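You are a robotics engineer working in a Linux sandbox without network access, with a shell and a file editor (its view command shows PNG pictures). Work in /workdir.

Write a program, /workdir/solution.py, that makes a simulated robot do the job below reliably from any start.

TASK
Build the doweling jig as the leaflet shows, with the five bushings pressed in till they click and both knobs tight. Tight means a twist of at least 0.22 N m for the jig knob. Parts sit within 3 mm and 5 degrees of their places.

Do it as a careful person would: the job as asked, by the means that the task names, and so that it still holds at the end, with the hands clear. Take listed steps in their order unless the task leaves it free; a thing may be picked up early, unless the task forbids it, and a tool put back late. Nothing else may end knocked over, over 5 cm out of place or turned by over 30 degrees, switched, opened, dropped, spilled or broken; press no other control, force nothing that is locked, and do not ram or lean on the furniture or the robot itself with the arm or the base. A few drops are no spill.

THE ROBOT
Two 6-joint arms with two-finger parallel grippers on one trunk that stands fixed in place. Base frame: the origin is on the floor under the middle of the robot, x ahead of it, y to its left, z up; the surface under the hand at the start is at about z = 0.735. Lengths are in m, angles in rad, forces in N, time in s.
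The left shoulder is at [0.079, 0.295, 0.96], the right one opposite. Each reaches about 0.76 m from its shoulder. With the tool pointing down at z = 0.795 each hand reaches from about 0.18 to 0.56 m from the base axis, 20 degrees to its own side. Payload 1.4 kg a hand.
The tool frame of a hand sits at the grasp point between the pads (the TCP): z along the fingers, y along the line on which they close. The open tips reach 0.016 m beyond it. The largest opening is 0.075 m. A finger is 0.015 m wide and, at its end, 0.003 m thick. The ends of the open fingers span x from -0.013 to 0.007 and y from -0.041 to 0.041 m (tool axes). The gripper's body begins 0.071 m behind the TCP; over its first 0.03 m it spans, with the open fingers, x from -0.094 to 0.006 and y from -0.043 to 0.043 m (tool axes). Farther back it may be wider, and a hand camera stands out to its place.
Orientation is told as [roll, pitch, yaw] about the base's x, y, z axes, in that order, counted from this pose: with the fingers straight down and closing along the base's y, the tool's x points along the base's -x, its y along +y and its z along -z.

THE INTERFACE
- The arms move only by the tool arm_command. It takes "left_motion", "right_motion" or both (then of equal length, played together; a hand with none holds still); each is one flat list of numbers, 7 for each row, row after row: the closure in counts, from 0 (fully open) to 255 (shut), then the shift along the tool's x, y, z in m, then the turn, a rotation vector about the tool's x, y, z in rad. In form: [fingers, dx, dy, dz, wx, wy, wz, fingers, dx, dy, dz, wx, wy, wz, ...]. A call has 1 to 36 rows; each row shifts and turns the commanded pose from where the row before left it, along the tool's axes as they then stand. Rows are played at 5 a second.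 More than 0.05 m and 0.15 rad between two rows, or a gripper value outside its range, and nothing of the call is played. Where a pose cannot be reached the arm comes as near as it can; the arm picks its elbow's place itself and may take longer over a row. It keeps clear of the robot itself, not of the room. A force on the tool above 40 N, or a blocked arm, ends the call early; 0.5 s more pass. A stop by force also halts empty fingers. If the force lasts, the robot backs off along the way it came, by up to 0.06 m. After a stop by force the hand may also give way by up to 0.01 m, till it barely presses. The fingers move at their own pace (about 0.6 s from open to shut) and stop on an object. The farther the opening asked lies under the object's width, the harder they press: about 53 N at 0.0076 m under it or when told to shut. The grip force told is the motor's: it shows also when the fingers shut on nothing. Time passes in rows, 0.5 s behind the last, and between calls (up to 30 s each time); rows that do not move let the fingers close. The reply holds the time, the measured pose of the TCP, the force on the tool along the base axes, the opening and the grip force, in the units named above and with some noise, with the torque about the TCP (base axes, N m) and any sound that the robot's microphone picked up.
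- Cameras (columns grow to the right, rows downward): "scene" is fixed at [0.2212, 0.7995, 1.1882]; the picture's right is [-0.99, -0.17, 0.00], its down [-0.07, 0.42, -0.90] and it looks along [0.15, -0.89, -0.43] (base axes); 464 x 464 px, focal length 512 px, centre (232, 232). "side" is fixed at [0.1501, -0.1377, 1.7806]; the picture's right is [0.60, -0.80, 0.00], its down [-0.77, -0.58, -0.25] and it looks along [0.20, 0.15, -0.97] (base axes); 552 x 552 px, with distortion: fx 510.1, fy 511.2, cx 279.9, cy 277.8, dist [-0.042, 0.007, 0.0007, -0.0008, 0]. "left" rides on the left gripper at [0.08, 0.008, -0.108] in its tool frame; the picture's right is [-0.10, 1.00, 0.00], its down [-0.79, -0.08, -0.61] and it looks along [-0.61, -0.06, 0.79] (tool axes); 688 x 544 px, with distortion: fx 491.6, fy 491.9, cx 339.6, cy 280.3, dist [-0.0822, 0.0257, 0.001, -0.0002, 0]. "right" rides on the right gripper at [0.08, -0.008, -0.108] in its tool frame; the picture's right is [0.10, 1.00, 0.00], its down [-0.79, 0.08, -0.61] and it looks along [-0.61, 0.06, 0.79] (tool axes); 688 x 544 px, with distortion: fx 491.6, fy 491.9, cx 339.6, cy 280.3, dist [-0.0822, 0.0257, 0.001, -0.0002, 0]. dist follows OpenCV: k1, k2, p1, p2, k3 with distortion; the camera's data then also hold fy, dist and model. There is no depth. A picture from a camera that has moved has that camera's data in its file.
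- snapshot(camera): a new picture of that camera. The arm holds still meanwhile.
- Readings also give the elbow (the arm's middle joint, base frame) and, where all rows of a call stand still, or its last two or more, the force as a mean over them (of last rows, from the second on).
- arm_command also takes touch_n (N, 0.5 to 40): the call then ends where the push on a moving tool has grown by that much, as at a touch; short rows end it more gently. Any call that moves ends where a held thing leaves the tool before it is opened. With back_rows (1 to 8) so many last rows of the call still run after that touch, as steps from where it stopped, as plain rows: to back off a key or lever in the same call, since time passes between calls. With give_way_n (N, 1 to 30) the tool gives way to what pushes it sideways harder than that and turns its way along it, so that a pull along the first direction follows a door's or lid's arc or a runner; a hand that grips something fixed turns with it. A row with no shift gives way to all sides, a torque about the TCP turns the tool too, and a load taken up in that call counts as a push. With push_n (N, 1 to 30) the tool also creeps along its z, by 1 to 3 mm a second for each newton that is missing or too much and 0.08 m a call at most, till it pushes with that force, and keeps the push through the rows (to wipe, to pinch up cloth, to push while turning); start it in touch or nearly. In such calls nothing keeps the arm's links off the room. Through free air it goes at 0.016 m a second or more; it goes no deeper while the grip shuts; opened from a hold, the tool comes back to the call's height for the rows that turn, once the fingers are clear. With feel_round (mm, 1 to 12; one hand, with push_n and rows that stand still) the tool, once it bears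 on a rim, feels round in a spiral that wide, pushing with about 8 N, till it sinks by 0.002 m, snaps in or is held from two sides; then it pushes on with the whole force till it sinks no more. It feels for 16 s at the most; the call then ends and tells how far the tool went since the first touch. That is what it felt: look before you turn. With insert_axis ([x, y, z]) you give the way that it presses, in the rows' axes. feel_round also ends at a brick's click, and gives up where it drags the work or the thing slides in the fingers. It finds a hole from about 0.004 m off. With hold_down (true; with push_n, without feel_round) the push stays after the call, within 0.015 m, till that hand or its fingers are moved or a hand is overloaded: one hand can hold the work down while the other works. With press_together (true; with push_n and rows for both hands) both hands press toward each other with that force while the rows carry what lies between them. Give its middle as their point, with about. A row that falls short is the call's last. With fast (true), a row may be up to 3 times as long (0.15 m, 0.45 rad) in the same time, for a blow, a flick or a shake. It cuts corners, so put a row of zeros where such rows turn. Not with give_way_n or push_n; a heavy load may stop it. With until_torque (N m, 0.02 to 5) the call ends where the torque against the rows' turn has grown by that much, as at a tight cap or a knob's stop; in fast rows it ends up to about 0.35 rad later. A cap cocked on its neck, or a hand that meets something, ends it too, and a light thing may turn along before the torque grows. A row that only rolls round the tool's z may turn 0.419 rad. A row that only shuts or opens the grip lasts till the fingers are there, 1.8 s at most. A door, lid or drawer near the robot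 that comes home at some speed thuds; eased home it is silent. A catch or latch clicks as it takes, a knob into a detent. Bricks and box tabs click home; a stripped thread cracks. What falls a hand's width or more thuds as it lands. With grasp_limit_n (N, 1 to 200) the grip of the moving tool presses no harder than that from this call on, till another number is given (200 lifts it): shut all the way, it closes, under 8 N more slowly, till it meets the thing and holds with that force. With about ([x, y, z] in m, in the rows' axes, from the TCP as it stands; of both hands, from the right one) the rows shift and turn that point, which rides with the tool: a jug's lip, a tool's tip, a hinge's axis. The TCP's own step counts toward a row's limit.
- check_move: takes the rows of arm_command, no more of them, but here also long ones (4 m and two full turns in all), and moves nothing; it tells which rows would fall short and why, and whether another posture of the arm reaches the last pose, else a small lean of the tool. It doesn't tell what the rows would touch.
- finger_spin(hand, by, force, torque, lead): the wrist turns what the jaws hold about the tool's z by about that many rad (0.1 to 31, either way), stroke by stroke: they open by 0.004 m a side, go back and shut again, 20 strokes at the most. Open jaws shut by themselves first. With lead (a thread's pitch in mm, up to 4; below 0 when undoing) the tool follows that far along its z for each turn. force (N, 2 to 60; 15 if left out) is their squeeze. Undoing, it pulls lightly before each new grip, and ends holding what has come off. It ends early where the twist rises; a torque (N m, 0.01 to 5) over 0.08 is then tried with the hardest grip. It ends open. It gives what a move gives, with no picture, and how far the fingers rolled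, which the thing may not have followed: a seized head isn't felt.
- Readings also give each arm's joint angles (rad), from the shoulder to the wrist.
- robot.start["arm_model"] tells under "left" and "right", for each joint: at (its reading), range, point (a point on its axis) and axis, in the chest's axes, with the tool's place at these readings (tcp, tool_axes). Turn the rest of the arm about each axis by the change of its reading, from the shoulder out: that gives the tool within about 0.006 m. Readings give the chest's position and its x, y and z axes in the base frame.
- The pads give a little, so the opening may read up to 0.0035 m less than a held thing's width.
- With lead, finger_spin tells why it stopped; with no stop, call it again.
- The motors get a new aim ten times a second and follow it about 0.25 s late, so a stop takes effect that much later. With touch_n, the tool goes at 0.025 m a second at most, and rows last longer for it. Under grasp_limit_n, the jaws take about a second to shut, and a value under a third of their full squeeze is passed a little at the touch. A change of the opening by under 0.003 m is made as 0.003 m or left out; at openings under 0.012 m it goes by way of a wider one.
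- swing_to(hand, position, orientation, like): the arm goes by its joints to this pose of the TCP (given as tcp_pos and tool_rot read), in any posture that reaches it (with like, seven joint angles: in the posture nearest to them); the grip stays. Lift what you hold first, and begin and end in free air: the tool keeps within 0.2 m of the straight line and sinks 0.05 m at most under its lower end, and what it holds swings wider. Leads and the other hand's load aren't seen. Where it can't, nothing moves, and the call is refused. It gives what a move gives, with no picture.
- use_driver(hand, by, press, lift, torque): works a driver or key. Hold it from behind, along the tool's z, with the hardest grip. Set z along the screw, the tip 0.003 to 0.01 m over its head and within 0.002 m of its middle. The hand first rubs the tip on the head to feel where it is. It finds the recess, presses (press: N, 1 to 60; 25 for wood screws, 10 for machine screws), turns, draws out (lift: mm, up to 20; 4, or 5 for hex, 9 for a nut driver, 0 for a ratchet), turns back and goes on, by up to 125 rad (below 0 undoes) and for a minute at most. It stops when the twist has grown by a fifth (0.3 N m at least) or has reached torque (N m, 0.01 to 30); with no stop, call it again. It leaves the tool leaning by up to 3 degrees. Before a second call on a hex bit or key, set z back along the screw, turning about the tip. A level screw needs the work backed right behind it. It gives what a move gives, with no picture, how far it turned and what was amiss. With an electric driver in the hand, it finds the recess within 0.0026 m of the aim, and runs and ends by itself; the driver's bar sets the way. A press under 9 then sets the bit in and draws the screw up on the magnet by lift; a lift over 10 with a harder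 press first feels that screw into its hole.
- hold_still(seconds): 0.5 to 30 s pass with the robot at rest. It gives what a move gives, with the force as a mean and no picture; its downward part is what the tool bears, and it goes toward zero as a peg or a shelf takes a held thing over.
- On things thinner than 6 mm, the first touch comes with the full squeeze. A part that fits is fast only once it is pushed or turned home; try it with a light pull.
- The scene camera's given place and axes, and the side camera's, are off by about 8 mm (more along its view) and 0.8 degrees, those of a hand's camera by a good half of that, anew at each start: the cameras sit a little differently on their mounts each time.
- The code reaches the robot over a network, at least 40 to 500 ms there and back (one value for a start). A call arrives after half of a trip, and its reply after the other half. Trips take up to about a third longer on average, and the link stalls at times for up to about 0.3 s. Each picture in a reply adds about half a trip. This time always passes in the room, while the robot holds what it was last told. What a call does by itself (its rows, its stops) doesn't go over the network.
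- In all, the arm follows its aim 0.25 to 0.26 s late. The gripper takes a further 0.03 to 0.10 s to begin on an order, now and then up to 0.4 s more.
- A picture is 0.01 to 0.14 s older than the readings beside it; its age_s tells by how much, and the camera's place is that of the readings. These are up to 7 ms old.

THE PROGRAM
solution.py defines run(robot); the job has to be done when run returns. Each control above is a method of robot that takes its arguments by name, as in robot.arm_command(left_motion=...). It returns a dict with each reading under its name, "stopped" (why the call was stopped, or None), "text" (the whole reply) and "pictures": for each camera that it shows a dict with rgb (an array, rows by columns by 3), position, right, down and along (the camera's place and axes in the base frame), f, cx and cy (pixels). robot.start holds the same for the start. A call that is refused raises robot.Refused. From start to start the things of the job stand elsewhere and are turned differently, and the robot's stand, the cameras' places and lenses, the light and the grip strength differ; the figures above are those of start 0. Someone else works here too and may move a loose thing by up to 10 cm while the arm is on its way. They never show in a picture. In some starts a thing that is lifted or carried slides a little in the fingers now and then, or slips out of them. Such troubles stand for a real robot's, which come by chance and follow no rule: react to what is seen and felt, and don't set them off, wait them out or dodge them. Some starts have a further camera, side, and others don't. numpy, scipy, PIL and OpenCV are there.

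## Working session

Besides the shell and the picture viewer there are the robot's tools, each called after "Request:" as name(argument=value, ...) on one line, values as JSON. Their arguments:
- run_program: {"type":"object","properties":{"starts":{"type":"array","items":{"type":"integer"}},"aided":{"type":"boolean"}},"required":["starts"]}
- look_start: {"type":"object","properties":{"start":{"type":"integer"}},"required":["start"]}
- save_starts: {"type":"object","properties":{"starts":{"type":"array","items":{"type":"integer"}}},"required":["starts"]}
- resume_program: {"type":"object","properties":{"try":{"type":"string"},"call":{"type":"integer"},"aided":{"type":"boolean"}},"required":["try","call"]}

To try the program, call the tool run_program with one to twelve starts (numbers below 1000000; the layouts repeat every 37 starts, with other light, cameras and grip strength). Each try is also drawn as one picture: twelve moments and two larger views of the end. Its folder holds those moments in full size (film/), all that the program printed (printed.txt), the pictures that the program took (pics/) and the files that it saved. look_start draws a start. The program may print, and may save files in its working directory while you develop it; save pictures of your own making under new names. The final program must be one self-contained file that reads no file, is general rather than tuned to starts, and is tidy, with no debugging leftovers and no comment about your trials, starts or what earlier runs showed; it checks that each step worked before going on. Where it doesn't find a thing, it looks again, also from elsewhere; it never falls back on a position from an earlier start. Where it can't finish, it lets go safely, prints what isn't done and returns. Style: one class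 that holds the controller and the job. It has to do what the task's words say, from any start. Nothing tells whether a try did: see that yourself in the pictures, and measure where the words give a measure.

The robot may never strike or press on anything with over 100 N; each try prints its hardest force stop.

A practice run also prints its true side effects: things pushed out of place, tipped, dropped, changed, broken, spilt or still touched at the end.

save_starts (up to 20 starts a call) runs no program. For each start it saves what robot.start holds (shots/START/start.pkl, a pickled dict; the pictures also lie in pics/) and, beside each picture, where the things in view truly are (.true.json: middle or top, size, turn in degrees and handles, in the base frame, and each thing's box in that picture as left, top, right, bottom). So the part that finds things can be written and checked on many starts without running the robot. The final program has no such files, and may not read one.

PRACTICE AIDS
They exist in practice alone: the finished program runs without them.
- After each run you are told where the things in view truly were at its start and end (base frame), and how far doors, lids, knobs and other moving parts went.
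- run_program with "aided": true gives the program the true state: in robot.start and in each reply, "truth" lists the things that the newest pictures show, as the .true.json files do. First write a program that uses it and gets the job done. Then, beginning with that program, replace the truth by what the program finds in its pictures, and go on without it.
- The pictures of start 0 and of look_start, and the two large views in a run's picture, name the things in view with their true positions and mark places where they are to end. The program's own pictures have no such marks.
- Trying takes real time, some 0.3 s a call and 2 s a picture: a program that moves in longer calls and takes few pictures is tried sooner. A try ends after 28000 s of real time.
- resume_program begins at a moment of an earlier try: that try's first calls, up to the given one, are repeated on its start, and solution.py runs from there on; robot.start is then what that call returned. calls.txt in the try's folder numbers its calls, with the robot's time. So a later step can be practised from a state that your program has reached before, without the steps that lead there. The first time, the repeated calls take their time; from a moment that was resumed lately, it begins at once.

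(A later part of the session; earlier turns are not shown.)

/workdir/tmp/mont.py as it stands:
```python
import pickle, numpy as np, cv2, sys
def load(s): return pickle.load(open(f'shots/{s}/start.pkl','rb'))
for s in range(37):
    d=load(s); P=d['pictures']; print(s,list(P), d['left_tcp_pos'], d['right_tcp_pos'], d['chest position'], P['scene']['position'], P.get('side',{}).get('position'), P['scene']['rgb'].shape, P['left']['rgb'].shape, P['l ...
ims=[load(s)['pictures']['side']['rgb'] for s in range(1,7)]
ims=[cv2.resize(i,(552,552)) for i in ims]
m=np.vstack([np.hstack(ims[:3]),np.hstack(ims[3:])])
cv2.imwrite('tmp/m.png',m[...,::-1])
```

```bash
cd /workdir; ls; ls dev tmp runs; cat dev/a_geom.py dev/b_shapes.py
```

```text
dev
mk.sh
mont.py
pics
runs
shots
solution.py
start0
tmp
dev:
a_geom.py
b_shapes.py
base.py
e1.py
e2.py
e3.py
vis0.py

runs:
003_start6
004_start6
005_start43
005_start6
006_start3

tmp:
T.pkl
a.png
cal1.py
cal_005_start6.pkl
fing.py
fing2.py
fit.py
fit2.py
lay.py
m.png
mont.py
sfm.py
sfm_005_start43.pkl
sfm_005_start6.pkl
t.py
tab.py
from types import SimpleNamespace as Record

import cv2
import numpy as np
from scipy.spatial.transform import Rotation

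MM = 1e-3
DEG = np.pi / 180
UP = np.array([0.0, 0.0, 1.0])
TABLE = 0.735
HANDS = ("left", "right")
SIDE = {"left": 1.0, "right": -1.0}

# ---------------------------------------------------------------- poses (4 x 4)


def rot_x(a):
    c, s = np.cos(a), np.sin(a)
    return np.array([[1, 0, 0], [0, c, -s], [0, s, c]])


def rot_y(a):
    c, s = np.cos(a), np.sin(a)
    return np.array([[c, 0, s], [0, 1, 0], [-s, 0, c]])


def rot_z(a):
    c, s = np.cos(a), np.sin(a)
    return np.array([[c, -s, 0], [s, c, 0], [0, 0, 1]])


def rot(vector):
    return cv2.Rodrigues(np.asarray(vector, float))[0]


def rot_vector(matrix):
    return Rotation.from_matrix(matrix).as_rotvec()


def pose(position=(0, 0, 0), axes=np.eye(3)):
    out = np.eye(4)
    out[:3, :3], out[:3, 3] = axes, position
    return out


def inverse(frame):
    return pose(-frame[:3, :3].T @ frame[:3, 3], frame[:3, :3].T)


def place(frame, points):
    return np.asarray(points) @ frame[:3, :3].T + frame[:3, 3]


def local(frame, points):
    return (np.asarray(points) - frame[:3, 3]) @ frame[:3, :3]


def shifted(frame, offset):
    return pose(frame[:3, 3] + offset, frame[:3, :3])


def twisted(frame, twist):
    """The frame shifted by twist[:3] and turned about its own origin by twist[3:]."""
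    return pose(frame[:3, 3] + twist[:3], rot(twist[3:]) @ frame[:3, :3])


def twist_between(a, b):
    return np.r_[b[:3, 3] - a[:3, 3], rot_vector(b[:3, :3] @ a[:3, :3].T)]


def heading(vector):
    return np.arctan2(vector[1], vector[0])


def wrap(angle, period=2 * np.pi):
    return (angle + period / 2) % period - period / 2


def norm(vector):
    return float(np.linalg.norm(vector))


# ---------------------------------------------------------------- the arms

DOWN = np.diag([-1.0, 1.0, -1.0])
LINKS = np.array([[20, 0, 0], [0, 0, 264], [245, 0, 60], [0, 0, -74], [0, 0, 0], [-44, 0, -166.3]]) * MM
JOINT_LOW = np.array([-2.5, -1.535, -1.535, -3.106, -1.535, -2.059])
JOINT_HIGH = np.array([2.5, 2.059, 1.483, -0.035, 1.535, 2.059])
FOREARM, ELBOW_BEND = np.hypot(0.245, 0.06), np.arctan2(0.245, 0.06)


def shoulder(hand):
    return np.array([0.06, 0.3 * SIDE[hand], 0.96])


def chain(hand, joints):
    """The tool's pose, and a point on and the direction of each joint's axis."""
    at, axes, points, directions = shoulder(hand), np.eye(3), [], []
    for turn, axis, angle, link in zip((rot_z, rot_y, rot_y, rot_y, rot_x, rot_z), (2, 1, 1, 1, 0, 2), joints, LINKS):
        axes = axes @ turn(angle)
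        points.append(at)
        directions.append(axes[:, axis])
        at = at + axes @ link
    return pose(at, axes @ DOWN), np.array(points), np.array(directions)


def solve_joints(hand, tool):
    """Elbow-up joint angles for a tool pose; past its reach the arm is stretched out."""
    axes = tool[:3, :3] @ DOWN
    wrist = tool[:3, 3] - axes @ LINKS[5] - shoulder(hand)
    swing = heading(wrist)
    rest = rot_z(-swing) @ axes
    pitch = np.arctan2(rest[0, 2], rest[2, 2])
    x, _, z = rot_z(-swing) @ wrist - LINKS[0] - rot_y(pitch) @ LINKS[3]
    upper = LINKS[1, 2]
    bend = np.arccos(np.clip((x * x + z * z - upper**2 - FOREARM**2) / (2 * upper * FOREARM), -1, 1))
    lift = np.arctan2(x, z) - np.arctan2(FOREARM * np.sin(bend), upper + FOREARM * np.cos(bend))
    elbow = bend - ELBOW_BEND
    return np.array([swing, lift, elbow, pitch - lift - elbow,
                     np.arcsin(np.clip(-rest[1, 2], -1, 1)), np.arctan2(rest[1, 0], rest[1, 1])])


def joint_margin(joints):
    """How far (rad) the posture is from a joint's end or a stretched elbow."""
    return min((joints - JOINT_LOW).min(), (JOINT_HIGH - joints).min(), 0.5 * (joints[2] + ELBOW_BEND - 0.25))


# An arm's calibration: 6 joint zero errors, the camera's shift and turn on its mount, and 5 gains
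# for the sag and play of the joints under the arm's weight.
CALIBRATION_MEAN = np.r_[np.zeros(12), np.array([0.04, 0.2, 0.25, 0.3, 0.3]) * DEG]
CALIBRATION_SPREAD = np.r_[np.full(6, 2.5 * DEG), np.full(3, 6 * MM), np.full(3, 0.45 * DEG),
                           np.array([0.03, 0.1, 0.1, 0.3, 0.3]) * DEG]
JOINT_PLAY = np.array([0.15, 0.08, 0.1, 0.2, 0.2, 0.25]) * DEG


def error_basis(hand, joints):
    """The matrix that turns a calibration into the joints' errors in this posture."""
    tool, points, directions = chain(hand, joints)
    weights = ((points[1] + points[2]) / 2, 11.8), ((points[2] + points[3]) / 2, 9.8), (points[3], 4.4), \
        (points[4], 3.9), (place(tool, (-0.044, 0, -0.11)), 6.9)
    load = [sum(w * ((at[0] - points[j, 0]) * directions[j, 1] - (at[1] - points[j, 1]) * directions[j, 0])
                for at, w in weights[j - 1:]) for j in (1, 3, 4)]
    basis = np.eye(6, len(CALIBRATION_MEAN))
    basis[[1, 3, 4, 3, 4], 12 + np.arange(5)] = load[0], np.tanh(load[1] / 0.1), np.tanh(load[2] / 0.1), *load[1:]
    return basis


# ---------------------------------------------------------------- shapes (given in mm)


def block(length, width, bottom, top):
    return Record(kind="block", low=np.array([-length / 2, -width / 2, bottom]) * MM,
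                  high=np.array([length / 2, width / 2, top]) * MM)


def drum(diameter, bottom, top, x=0, y=0, rims=(True, True), lobes=0):
    return Record(kind="drum", at=np.array([x, y]) * MM, radius=diameter / 2 * MM, bottom=bottom * MM, top=top * MM,
                  rims=rims, lobes=lobes * MM)


def ring(diameter, z, x=0, y=0, facing=1):
    return Record(kind="ring", at=np.array([x, y]) * MM, radius=diameter / 2 * MM, z=z * MM, facing=facing)


def outline(shape, eye, step):
    """Points and tangents of the edges of a shape that face the eye, all in the shape's frame."""
    points, tangents = [], []

    def line(a, b):
        count = max(2, int(norm(b - a) / step))
        points.append(a + (np.arange(count)[:, None] + 0.5) / count * (b - a))
        tangents.append(np.tile((b - a) / norm(b - a), (count, 1)))

    for solid in shape:
        if solid.kind == "block":
            ends = np.array([solid.low, solid.high])
            faces = np.array([eye < solid.low, eye > solid.high])
            for a, b, c in (0, 1, 2), (1, 2, 0), (2, 0, 1):
                for i, j in np.ndindex(2, 2):
                    if faces[i, b] or faces[j, c]:
                        edge = ends.copy()
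                        edge[:, b], edge[:, c] = ends[i, b], ends[j, c]
                        line(*edge)
            continue
        angle = np.linspace(0, 2 * np.pi, max(12, int(9 * solid.radius / step)), endpoint=False)
        out, along = np.c_[np.cos(angle), np.sin(angle), 0 * angle], np.c_[-np.sin(angle), np.cos(angle), 0 * angle]
        if solid.kind == "ring":
            if (eye[2] - solid.z) * solid.facing > 0.2 * norm(eye - (*solid.at, solid.z)):
                points.append(out * solid.radius + (*solid.at, solid.z))
                tangents.append(along)
            continue
        radius = solid.radius + solid.lobes * np.cos(5 * angle)[:, None]
        along = along * radius - out * 5 * solid.lobes * np.sin(5 * angle)[:, None]
        rim, along = out * radius + (*solid.at, 0), along / np.linalg.norm(along, axis=1, keepdims=True)
        wall = (eye[0] - rim[:, 0]) * along[:, 1] > (eye[1] - rim[:, 1]) * along[:, 0]
        for z, cap, drawn in zip((solid.bottom, solid.top), (eye[2] < solid.bottom, eye[2] > solid.top), solid.rims):
            if drawn:
                points.append(rim[wall | cap] + z * UP)
                tangents.append(along[wall | cap])
        away = eye[:2] - solid.at
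        if not solid.lobes and norm(away) > 0.25 * abs(eye[2] - solid.top) + solid.radius:
            for a in heading(away) + np.array([-1, 1]) * np.arccos(solid.radius / norm(away)):
                foot = solid.at + solid.radius * np.array([np.cos(a), np.sin(a)])
                line(np.r_[foot, solid.bottom], np.r_[foot, solid.top])
    return np.vstack(points), np.vstack(tangents)


def crossed(shape, points, eye, grow=-0.4 * MM):
    """Which of the lines of sight from these points to the eye pass through the shape."""
    sight = eye - points
    sight[abs(sight) < 1e-9] = 1e-9
    hit = np.zeros(len(points), bool)
    for solid in shape:
        if solid.kind == "block":
            a, b = (solid.low - grow - points) / sight, (solid.high + grow - points) / sight
            enter, leave = np.minimum(a, b).max(1), np.maximum(a, b).min(1)
        elif solid.kind == "drum":
            a, b = (solid.bottom - grow - points[:, 2]) / sight[:, 2], (solid.top + grow - points[:, 2]) / sight[:, 2]
            off, flat = points[:, :2] - solid.at, sight[:, :2]
            square = (flat**2).sum(1)
            middle = -(off * flat).sum(1) / square
            radius = solid.radius + grow
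            if solid.lobes:
                where = off + flat * b[:, None]
                radius = radius + solid.lobes * np.cos(5 * np.arctan2(where[:, 1], where[:, 0]))
            half = np.sqrt(np.maximum(middle**2 - ((off**2).sum(1) - radius**2) / square, 0))
            enter, leave = np.maximum(np.minimum(a, b), middle - half), np.minimum(np.maximum(a, b), middle + half)
        else:
            continue
        hit |= np.minimum(leave, 1) > np.maximum(enter, 0) + 1e-7
    return hit


def distance_to(shape, points):
    """Distance from each point to the shape (negative inside)."""
    best = np.full(len(points), np.inf)
    for solid in shape:
        if solid.kind == "block":
            gap = np.maximum(solid.low - points, points - solid.high)
        elif solid.kind == "drum":
            gap = np.c_[np.hypot(*(points[:, :2] - solid.at).T) - solid.radius - solid.lobes,
                        np.maximum(solid.bottom - points[:, 2], points[:, 2] - solid.top)]
        else:
            continue
        best = np.minimum(best, np.linalg.norm(np.maximum(gap, 0), axis=1) + np.minimum(gap.max(1), 0))
    return best
```

```bash
cd /workdir; cat dev/base.py; cat dev/e3.py; cat dev/vis0.py; cat mk.sh mont.py
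```

```text
import numpy as np, cv2, time, pickle, os
from scipy.spatial.transform import Rotation as Rot
np.set_printoptions(precision=4, suppress=True, linewidth=160)
R0=np.diag([-1.,1.,-1.])
def rpy2R(r): return Rot.from_euler('xyz',r).as_matrix()@R0
def R2rpy(R): return Rot.from_matrix(R@R0).as_euler('xyz')
def rv(R): return Rot.from_matrix(R).as_rotvec()
def Rv(v): return Rot.from_rotvec(v).as_matrix()
class X:
    def __init__(s,robot):
        s.r=robot; s.last=robot.start
        s.cmd={h:s.pose(h) for h in('left','right')}
        s.g={h:0 for h in('left','right')}
        s.log=[]
    def pose(s,h): return np.array(s.last[h+'_tcp_pos']),rpy2R(s.last[h+'_tool_rot'])
    def rows(s,h,p,R,g,step=0.04,astep=0.12,hold=0):
        p0,Ra=s.cmd[h]
        w=rv(Ra.T@R); n=int(max(1,np.ceil(np.linalg.norm(p-p0)/step),np.ceil(np.linalg.norm(w)/astep)))
        out=[]
        for i in range(n):
            Ri=Ra@Rv(w*i/n)
            out.append([g,*(Ri.T@(p-p0)/n),*(w/n)])
        out+=[[g,0,0,0,0,0,0]]*hold
        return out
    def move(s,h,p=None,R=None,g=None,step=0.04,astep=0.12,hold=0,v=True,**kw):
        p=s.cmd[h][0] if p is None else np.array(p,float)
        R=s.cmd[h][1] if R is None else (np.array(R) if np.ndim(R)==2 else rpy2R(R))
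        g=s.g[h] if g is None else g
        rows=s.rows(h,p,R,g,step,astep,hold)
        for i in range(0,len(rows),36):
            s.last=s.r.arm_command(**{h+'_motion':[float(x) for r in rows[i:i+36] for x in r]},**kw)
        s.cmd[h]=(p,R); s.g[h]=g
        if v: s.show(h)
        return s.last
    def show(s,h):
        q,Q=s.pose(h); p,R=s.cmd[h]; L=s.last
        print(f"t={L['t']} {h} pos",q,'err',(q-p)*1000,'rerr',np.degrees(rv(Q@R.T)).round(2),'F',L[h+'_force'],'T',L[h+'_torque'],'w',L[h+'_gripper_width'],L[h+'_grasp_force'],'stop',L['stopped'],'pics',list(L.get('pictures',{})))
    def snap(s,c,tag=''):
        o=s.r.snapshot(camera=c); s.log.append((tag,c,o)); return o
    def save(s): pickle.dump(s.log,open('log.pkl','wb'))
def Rx(a): c,s=np.cos(a),np.sin(a); return np.array([[1,0,0],[0,c,-s],[0,s,c]])
def Ry(a): c,s=np.cos(a),np.sin(a); return np.array([[c,0,s],[0,1,0],[-s,0,c]])
def Rz(a): c,s=np.cos(a),np.sin(a); return np.array([[c,-s,0],[s,c,0],[0,0,1]])
SG={'left':-1,'right':1}
def q2th(h,q):
    s=SG[h]; return np.array([s*q[0],q[1],q[3]-np.pi/2,q[4]-np.pi/2,-s*(q[5]-np.pi/2),-s*q[6]])
LINK=np.array([[0.02,0,0],[0,0,0.264],[0.245,0,0.06],[0,0,-0.074],[0,0,0],[-0.044,0,-0.1663]])
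LO=np.array([-2.5,-1.53589,0.03491-np.pi/2,-1.53589-np.pi/2,-1.53589,-2.05949]); HI=np.array([2.5,2.05949,3.05433-np.pi/2,1.53589-np.pi/2,1.53589,2.05949])
def fk(h,th,all=False):
    p=np.array([0.06,-0.3*SG[h],0.96]); R=np.eye(3); out=[]
    for f,a,l,ax in zip((Rz,Ry,Ry,Ry,Rx,Rz),th,LINK,(2,1,1,1,0,2)):
        R=R@f(a); out.append((p,R[:,ax],R)); p=p+R@l
    return (p,R@R0,out) if all else (p,R@R0)
def ik(h,p,R):
    M=R@R0; w=p-M@LINK[5]-np.array([0.06,-0.3*SG[h],0.96])
    t1=np.arctan2(w[1],w[0]); N=Rz(-t1)@M
    t5=np.arcsin(np.clip(-N[1,2],-1,1)); t234=np.arctan2(N[0,2],N[2,2]); t6=np.arctan2(N[1,0],N[1,1])
    v=Rz(-t1)@w-LINK[0]-Ry(t234)@LINK[3]; d=np.hypot(v[0],v[2]); a,b=0.264,np.hypot(0.245,0.06)
    c=(d*d-a*a-b*b)/(2*a*b)
    if abs(c)>1: return None
    bend=np.arccos(c); t3=bend-np.arctan2(0.245,0.06)
    t2=np.arctan2(v[0],v[2])-np.arctan2(b*np.sin(bend),a+b*np.cos(bend))
    return np.array([t1,t2,t3,t234-t2-t3,t5,t6])
def margin(h,p,R):
    th=ik(h,np.array(p,float),R)
    if th is None: return -1
    return min((th-LO).min(),(HI-th).min(),th[2]+np.arctan2(0.245,0.06)-0.25)
def snap2(s,h,tag=''):
    o=s.r.snapshot(camera=h); P=o['pictures'][h]
    s.log.append(dict(tag=tag,hand=h,pic=P,q=s.last[h+'_joint angles'],p=s.last[h+'_tcp_pos'],rpy=s.last[h+'_tool_rot'],cmd=s.cmd[h],w=s.last[h+'_gripper_width'],F=s.last[h+'_force'],T=s.last[h+'_torque'],truth=o.get('truth')))
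    return P
X.snap=snap2
def run(robot):
    x=X(robot)
    x.move('left',[0.40,0.20,0.97],[0,-0.3,0],v=False); x.move('right',[0.40,-0.25,0.97],[0,-0.3,0],v=False)
    for g in(0,128,255):
        for h in SG: x.move(h,g=g,hold=3); x.snap(h,'fing%d'%g)
    # one hand seen by the other
    x.move('right',[0.40,-0.05,0.90],[0,0,0],g=0,v=False)
    x.move('left',[0.40,0.16,0.93],Rz(-np.pi/2)@Ry(-0.75)@R0,g=0,hold=2); x.snap('left','other'); x.log[-1]['o']=x.pose('right')
    x.move('right',[0.40,-0.05,0.90],[0,0,1.2],g=0,hold=2);  x.snap('left','other'); x.log[-1]['o']=x.pose('right')
    x.move('right',[0.40,-0.07,0.90],[0,0,-0.8],g=0,hold=2);  x.snap('left','other'); x.log[-1]['o']=x.pose('right')
    x.move('right',[0.40,-0.15,0.90],[0,0,0],g=0,hold=2);  x.snap('left','other'); x.log[-1]['o']=x.pose('right')
    x.move('left',[0.25,0.42,0.95],[0,0,0],v=False)
    print('small moves')
    for ax in range(3):
        for sgn in(1,-1):
            p0=x.pose('right')[0]; o=[]
            for k in range(7):
                x.move('right',x.cmd['right'][0]+np.eye(3)[ax]*0.001*sgn,v=False,hold=1); o.append((x.pose('right')[0]-p0)*1000)
            print(ax,sgn,np.round(o,1).T.tolist())
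    print('settle')
    x.move('right',[0.42,-0.2,0.88])
    for k in range(4): x.last=robot.hold_still(seconds=0.5); x.show('right')
    def chk(p,R):
        p0,Ra=x.cmd['right']; rows=x.rows('right',np.array(p),R,0)
        return robot.check_move(right_motion=[float(v) for r in rows for v in r])
    o=chk([0.2,-0.3,0.76],R0); print({k:v for k,v in o.items() if k!='truth'})
    o=chk([0.3,-0.3,0.76],R0); print({k:v for k,v in o.items() if k!='truth'})
    for xx in(0.26,0.24,0.22,0.2,0.18):
        for yaw in(0,1.5,-1.5):
            print(xx,yaw,chk([xx,-0.3,0.755],rpy2R([0,0,yaw]))['text'][:200].replace('\n',' | '))
    x.save()
import sys; sys.path.insert(0,'/workdir/dev')
from base import *
MM=1e-3
def box(lx,ly,z0,z1): return ('box',lx/2*MM,ly/2*MM,z0*MM,z1*MM)
def cyl(x,y,d,z0,z1): return ('cyl',x*MM,y*MM,d/2*MM,z0*MM,z1*MM)
def hole(x,y,d,z,up=1): return ('hole',x*MM,y*MM,d/2*MM,z*MM,up)
def outline(shape,eye,step):
    P,T,I=[],[],[]
    for k,s in enumerate(shape):
        n0=sum(len(p) for p in P)
        if s[0]=='box':
            lo=np.array([-s[1],-s[2],s[3]]); hi=np.array([s[1],s[2],s[4]])
            for a in range(3):
                b,c=(a+1)%3,(a+2)%3
                n=max(2,int((hi[a]-lo[a])/step))
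                for vb,fb in((lo[b],eye[b]<lo[b]),(hi[b],eye[b]>hi[b])):
                    for vc,fc in((lo[c],eye[c]<lo[c]),(hi[c],eye[c]>hi[c])):
                        if fb or fc:
                            p=np.zeros((n,3)); p[:,a]=lo[a]+(np.arange(n)+.5)/n*(hi[a]-lo[a]); p[:,b]=vb; p[:,c]=vc
                            P.append(p); T.append(np.tile(np.eye(3)[a],(n,1)))
        else:
            x,y,r=s[1:4]; n=max(12,int(2*np.pi*r/step*1.5)); a=np.arange(n)*2*np.pi/n
            u=np.c_[np.cos(a),np.sin(a),0*a]; t=np.c_[-np.sin(a),np.cos(a),0*a]; e=eye-[x,y,0]
            if s[0]=='hole':
                if (eye[2]-s[4])*s[5]>0: P.append(u*r+[x,y,s[4]]); T.append(t)
            else:
                side=u@e>r
                for z,cap in((s[4],eye[2]<s[4]),(s[5],eye[2]>s[5])):
                    m=side|cap; P.append(u[m]*r+[x,y,z]); T.append(t[m])
                d=np.hypot(e[0],e[1])
                if d>r*1.2:
                    n=max(2,int((s[5]-s[4])/step*1.5)); z=s[4]+(np.arange(n)+.5)/n*(s[5]-s[4])
                    for b in np.arctan2(e[1],e[0])+np.array([-1,1])*np.arccos(r/d):
                        P.append(np.c_[0*z+x+r*np.cos(b),0*z+y+r*np.sin(b),z]); T.append(np.tile([0,0,1.],(n,1)))
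        I+= [k]*(sum(len(p) for p in P)-n0)
    return np.vstack(P),np.vstack(T),np.array(I)
def hidden(shape,P,eye,g=-0.0004):
    D=eye-P; out=np.zeros(len(P),bool); D=np.where(abs(D)<1e-9,1e-9,D)
    for s in shape:
        if s[0]=='box':
            a=(np.array([-s[1]-g,-s[2]-g,s[3]-g])-P)/D; b=(np.array([s[1]+g,s[2]+g,s[4]+g])-P)/D
            t0=np.minimum(a,b).max(1); t1=np.maximum(a,b).min(1)
        elif s[0]=='cyl':
            a=(s[4]-g-P[:,2])/D[:,2]; b=(s[5]+g-P[:,2])/D[:,2]
            o=P[:,:2]-s[1:3]; A=(D[:,:2]**2).sum(1); B=(o*D[:,:2]).sum(1); C=(o*o).sum(1)-(s[3]+g)**2
            q=np.sqrt(np.maximum(B*B-A*C,0))
            t0=np.maximum(np.minimum(a,b),(-B-q)/A); t1=np.minimum(np.maximum(a,b),(-B+q)/A)
        else: continue
        out|=(np.minimum(t1,1)>np.maximum(t0,0)+1e-7)
    return out
class View:
    def __init__(s,pic):
        s.K=np.array([[pic['f'],0,pic['cx']],[0,pic.get('fy',pic['f']),pic['cy']],[0,0,1]])
        s.rgb=cv2.undistort(pic['rgb'],s.K,np.array(pic['dist'],float))
        s.f=cv2.GaussianBlur(np.log(s.rgb.astype(np.float32)+12),(0,0),0.7)
        s.C=np.array(pic['position']); R=np.array([pic['right'],pic['down'],pic['along']]).T
        s.R=Rot.from_matrix(R).as_matrix(); s.free=np.ones(s.rgb.shape[:2],bool)
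    def px(s,P,C=None,R=None):
        c=(P-(s.C if C is None else C))@(s.R if R is None else R)
        return c[...,:2]/c[...,2:]*[s.K[0,0],s.K[1,1]]+s.K[:2,2]
    def ok(s,uv,m=4):
        H,W=s.free.shape; i=np.round(uv).astype(int)
        return (i[:,0]>=m)&(i[:,0]<W-m)&(i[:,1]>=m)&(i[:,1]<H-m)&s.free[i[:,1].clip(0,H-1),i[:,0].clip(0,W-1)]
    def edges(s,uv,n,rng):
        k=np.arange(-rng-1.5,rng+1.6,0.5); t=np.c_[-n[:,1],n[:,0]]; prof=0
        for o in(-1.5,0,1.5):
            g=(uv[:,None]+k[None,:,None]*n[:,None]+o*t[:,None]).astype(np.float32)
            prof=prof+cv2.remap(s.f,g[...,0],g[...,1],cv2.INTER_LINEAR,borderMode=cv2.BORDER_REPLICATE)/3
        d=prof[:,2:]-prof[:,:-2]; k=k[1:-1]; m=d.mean(2,keepdims=True)
        mag=np.sqrt(m[...,0]**2+3*((d-m)**2).sum(2))
        pk=(mag[:,1:-1]>=mag[:,:-2])&(mag[:,1:-1]>=mag[:,2:])
        sc=np.where(pk,np.sqrt(mag[:,1:-1])*np.exp(-0.5*(k[1:-1]/rng)**2),0); j=sc.argmax(1)+1; r=np.arange(len(j))
        a,b,c=mag[r,j-1],mag[r,j],mag[r,j+1]
        off=k[j]+0.25*(a-c)/np.minimum(a-2*b+c,-1e-9)
        return np.where(pk.any(1),off,0),np.where(pk.any(1),b,0)
    def response(s,blur):
        gx=cv2.Sobel(s.f,cv2.CV_32F,1,0)/8; gy=cv2.Sobel(s.f,cv2.CV_32F,0,1)/8; out=[]
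        def mag(d): m=d.mean(2,keepdims=True); return np.sqrt(m[...,0]**2+3*((d-m)**2).sum(2))
        for a in np.arange(8)*np.pi/8:
            r=np.maximum(mag(gx*np.float32(np.cos(a))+gy*np.float32(np.sin(a)))-mag(-gx*np.float32(np.sin(a))+gy*np.float32(np.cos(a))),0)
            out.append(cv2.GaussianBlur(np.minimum(r/0.05,1)*s.free,(0,0),blur))
        return np.array(out)
def samples(v,objs,step=0.004):
    out=[]
    for i,(sh,p,R) in enumerate(objs):
        P,T,I=outline(sh,R.T@(v.C-p),step); W=P@R.T+p; TW=T@R.T
        m=(W-v.C)@v.R[:,2]>0.05
        m&=v.ok(np.nan_to_num(v.px(W)).clip(-1e4,1e4))
        for sh2,p2,R2 in objs: m&=~hidden(sh2,(W-p2)@R2,R2.T@(v.C-p2))
        out.append((P[m],W[m],TW[m],np.full(m.sum(),i),I[m]))
    P,W,TW,O,I=[np.concatenate(a) for a in zip(*out)]
    uv=v.px(W); t=v.px(W+TW*1e-4)-uv; t/=np.linalg.norm(t,axis=1,keepdims=True)+1e-12
    return P,W,uv,np.c_[-t[:,1],t[:,0]],O,I
def jac(v,W,n):
    c=(W-v.C)@v.R; f=v.K[0,0]
    g=np.c_[n*f/c[:,2:],-(n*c[:,:2]).sum(1)*f/c[:,2]**2]
    return g@v.R.T
def draw(v,objs,sc=2,step=0.002):
    im=cv2.resize(v.rgb,None,fx=sc,fy=sc,interpolation=cv2.INTER_CUBIC)[...,::-1].copy()
    for u in samples(v,objs,step)[2]:
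        cv2.circle(im,tuple(np.round((u+0.5)*sc-0.5).astype(int)),0,(255,0,0),-1)
    return im[::-1,::-1].copy()
#!/bin/bash
cat /workdir/dev/base.py /workdir/dev/$1.py > /workdir/solution.py
import sys,cv2,numpy as np
# usage: mont.py out cols scale rot files...
out,cols,sc,rot=sys.argv[1],int(sys.argv[2]),float(sys.argv[3]),int(sys.argv[4])
ims=[]
for f in sys.argv[5:]:
    im=cv2.imread(f)
    if rot: im=im[::-1,::-1].copy()
    im=cv2.resize(im,None,fx=sc,fy=sc,interpolation=cv2.INTER_AREA if sc<1 else cv2.INTER_CUBIC)
    cv2.putText(im,f.split('/')[-1][:-4],(3,15),0,0.5,(255,0,255),1)
    ims.append(im)
H=max(i.shape[0] for i in ims);W=max(i.shape[1] for i in ims)
ims=[np.pad(i,((0,H-i.shape[0]),(0,W-i.shape[1]),(0,0))) for i in ims]
while len(ims)%cols: ims.append(ims[0]*0)
cv2.imwrite(out,np.vstack([np.hstack(ims[i:i+cols]) for i in range(0,len(ims),cols)]))
```

```bash
cd /workdir; ls start0/pics runs/005_start6/pics | head -100; cat tmp/tab.py tmp/lay.py; python3 -c "
import pickle
T=pickle.load(open('tmp/T.pkl','rb'))
print(type(T)); 
import pprint
pprint.pprint(T[6],width=200)
"
```

```text
runs/005_start6/pics:
000_left.json
000_left.png
000_right.json
000_right.png
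000_scene.json
000_scene.png
000_side.json
000_side.png
004_right.json
004_right.png
006_right.json
006_right.png
009_right.json
009_right.png
011_right.json
011_right.png
014_right.json
014_right.png
016_right.json
016_right.png
019_right.json
019_right.png
022_right.json
022_right.png
024_right.json
024_right.png
026_right.json
026_right.png
029_right.json
029_right.png
031_right.json
031_right.png
034_right.json
034_right.png
036_right.json
036_right.png
038_right.json
038_right.png
041_right.json
041_right.png
043_right.json
043_right.png
046_right.json
046_right.png
048_right.json
048_right.png
050_right.json
050_right.png
053_right.json
053_right.png
055_right.json
055_right.png
058_right.json
058_right.png
060_right.json
060_right.png
063_right.json
063_right.png
065_right.json
065_right.png
070_right.json
070_right.png
075_right.json
075_right.png
080_right.json
080_right.png
085_right.json
085_right.png
090_right.json
090_right.png
095_right.json
095_right.png
099_right.json
099_right.png
104_right.json
104_right.png
109_left.json
109_left.png
112_left.json
112_left.png
114_left.json
114_left.png
117_left.json
117_left.png
119_left.json
119_left.png
121_left.json
121_left.png
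124_left.json
124_left.png
126_left.json
126_left.png
128_left.json
128_left.png
131_left.json
131_left.png
133_left.json
133_left.png
135_left.json
import json, glob, numpy as np, collections
T={}
for s in range(37):
    th={}
    for f in glob.glob(f'shots/{s}/pics/*.true.json'):
        for t in json.load(open(f))['things']:
            th[(t['name'],tuple(t['centre']))]=t
    T[s]=list(th.values())
import pickle; pickle.dump(T,open('tmp/T.pkl','wb'))
by=collections.defaultdict(list)
for s,l in T.items():
    for t in l: by[t['name']].append((s,t))
for n,l in by.items():
    c=np.array([t['centre'] for s,t in l])
    print(n,len(l),'min',c.min(0),'max',c.max(0),'sizes',set(tuple(t['size']) for s,t in l),'tilts',collections.Counter(t['tilt'] for s,t in l), set(k for s,t in l for k in t))
    if n in('jig bed','jig fence','guide bar','bushing holder','jig stop'): print('   yaws',[t['yaw'] for s,t in l])
print([len(l) for l in T.values()])
import matplotlib
import pickle, numpy as np, cv2
T=pickle.load(open('tmp/T.pkl','rb'))
col={'jig bed':(120,170,220),'jig fence':(30,40,90),'jig stop':(40,40,220),'guide bar':(150,220,230),'turned spacer':(0,130,230),'thick jig washer':(200,200,200),'small drill bushing':(0,200,255),'medium drill bushing':(255,100,0),'large drill bushing':(0,0,0),'jig knob':(70,70,70),'bushing holder':(80,160,200)}
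S=330
ims=[]
for s in range(37):
    im=np.full((220,330,3),255,np.uint8)
    def px(x,y): return (int((0.38-y)*S),int((0.78-x)*S))
    for t in T[s]:
        if t['name'] not in col: continue
        c=np.array(t['centre'][:2]); a=np.radians(t['yaw']); R=np.array([[np.cos(a),-np.sin(a)],[np.sin(a),np.cos(a)]])
        h=np.array(t['size'][:2])/2
        P=[px(*(c+R@(h*k))) for k in ([1,1],[1,-1],[-1,-1],[-1,1])]
        cv2.fillPoly(im,[np.array(P)],col[t['name']])
    for y in(0.3,-0.3): cv2.circle(im,px(0.15,y),3,(255,0,255),-1)
    cv2.putText(im,str(s),(3,15),0,0.5,(0,0,0)); cv2.rectangle(im,(0,0),(329,219),(0,0,0))
    ims.append(im)
while len(ims)%5: ims.append(ims[0]*0)
m=np.vstack([np.hstack(ims[i:i+5]) for i in range(0,len(ims),5)])
cv2.imwrite('tmp/m.png',m)
<class 'dict'>
[{'box': [-26, 123, 189, 273], 'centre': [0.382, -0.14, 0.79], 'foot_top_z': [0.735, 0.844], 'name': 'jig bed', 'size': [0.28, 0.11, 0.109], 'tilt': 0, 'yaw': -96.0},
 {'box': [4, 290, 144, 356], 'centre': [0.512, -0.124, 0.751], 'foot_top_z': [0.735, 0.767], 'name': 'jig fence', 'size': [0.17, 0.02, 0.032], 'tilt': 0, 'yaw': -85.0},
 {'centre': [0.448, -0.433, 0.749], 'foot_top_z': [0.735, 0.763], 'name': 'jig stop', 'size': [0.022, 0.048, 0.028], 'tilt': 0, 'yaw': 121.0},
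 {'box': [-22, -6, 97, 57], 'centre': [0.247, -0.149, 0.745], 'foot_top_z': [0.735, 0.755], 'name': 'guide bar', 'size': [0.26, 0.038, 0.02], 'tilt': 0, 'yaw': -95.0},
 {'box': [213, 255, 240, 308], 'centre': [0.486, 0.013, 0.755], 'foot_top_z': [0.735, 0.775], 'name': 'turned spacer', 'size': [0.03, 0.03, 0.04], 'tilt': 0, 'yaw': -91.0},
 {'centre': [0.179, -0.42, 0.739], 'foot_top_z': [0.735, 0.743], 'name': 'thick jig washer', 'size': [0.026, 0.026, 0.008], 'tilt': 0, 'yaw': -55.0},
 {'box': [367, 53, 417, 111], 'centre': [0.335, 0.181, 0.755], 'foot_top_z': [0.735, 0.775], 'name': 'turned spacer', 'size': [0.03, 0.03, 0.04], 'tilt': 0, 'yaw': 52.0},
 {'centre': [0.183, -0.295, 0.739], 'foot_top_z': [0.735, 0.743], 'name': 'thick jig washer', 'size': [0.026, 0.026, 0.008], 'tilt': 0, 'yaw': -103.0},
 {'box': [284, 297, 309, 322], 'centre': [0.543, 0.07, 0.743], 'foot_top_z': [0.732, 0.754], 'name': 'small drill bushing', 'size': [0.017, 0.017, 0.027], 'tilt': 79, 'yaw': -41.0},
 {'box': [429, 150, 465, 188], 'centre': [0.414, 0.223, 0.744], 'foot_top_z': [0.732, 0.757], 'name': 'medium drill bushing', 'size': [0.02, 0.02, 0.027], 'tilt': 79, 'yaw': 132.0},
 {'box': [273, 69, 307, 106], 'centre': [0.328, 0.11, 0.748], 'foot_top_z': [0.735, 0.762], 'name': 'large drill bushing', 'size': [0.023, 0.023, 0.027], 'tilt': 0, 'yaw': -45.0},
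 {'box': [232, -10, 275, -1], 'centre': [0.26, 0.098, 0.744], 'foot_top_z': [0.732, 0.757], 'name': 'medium drill bushing', 'size': [0.02, 0.02, 0.027], 'tilt': 79, 'yaw': 79.0},
 {'box': [399, 237, 423, 265], 'centre': [0.495, 0.189, 0.743], 'foot_top_z': [0.732, 0.754], 'name': 'small drill bushing', 'size': [0.017, 0.017, 0.027], 'tilt': 79, 'yaw': 22.0},
 {'centre': [0.367, -0.395, 0.748], 'foot_top_z': [0.735, 0.761], 'name': 'jig knob', 'size': [0.04, 0.038, 0.026], 'tilt': 0, 'yaw': 87.0},
 {'centre': [0.253, -0.408, 0.748], 'foot_top_z': [0.735, 0.761], 'name': 'jig knob', 'size': [0.04, 0.038, 0.026], 'tilt': 0, 'yaw': -129.0},
 {'box': [235, 158, 395, 268], 'centre': [0.437, 0.112, 0.748], 'foot_top_z': [0.735, 0.761], 'name': 'bushing holder', 'size': [0.124, 0.084, 0.026], 'tilt': 0, 'yaw': -96.0}]
```

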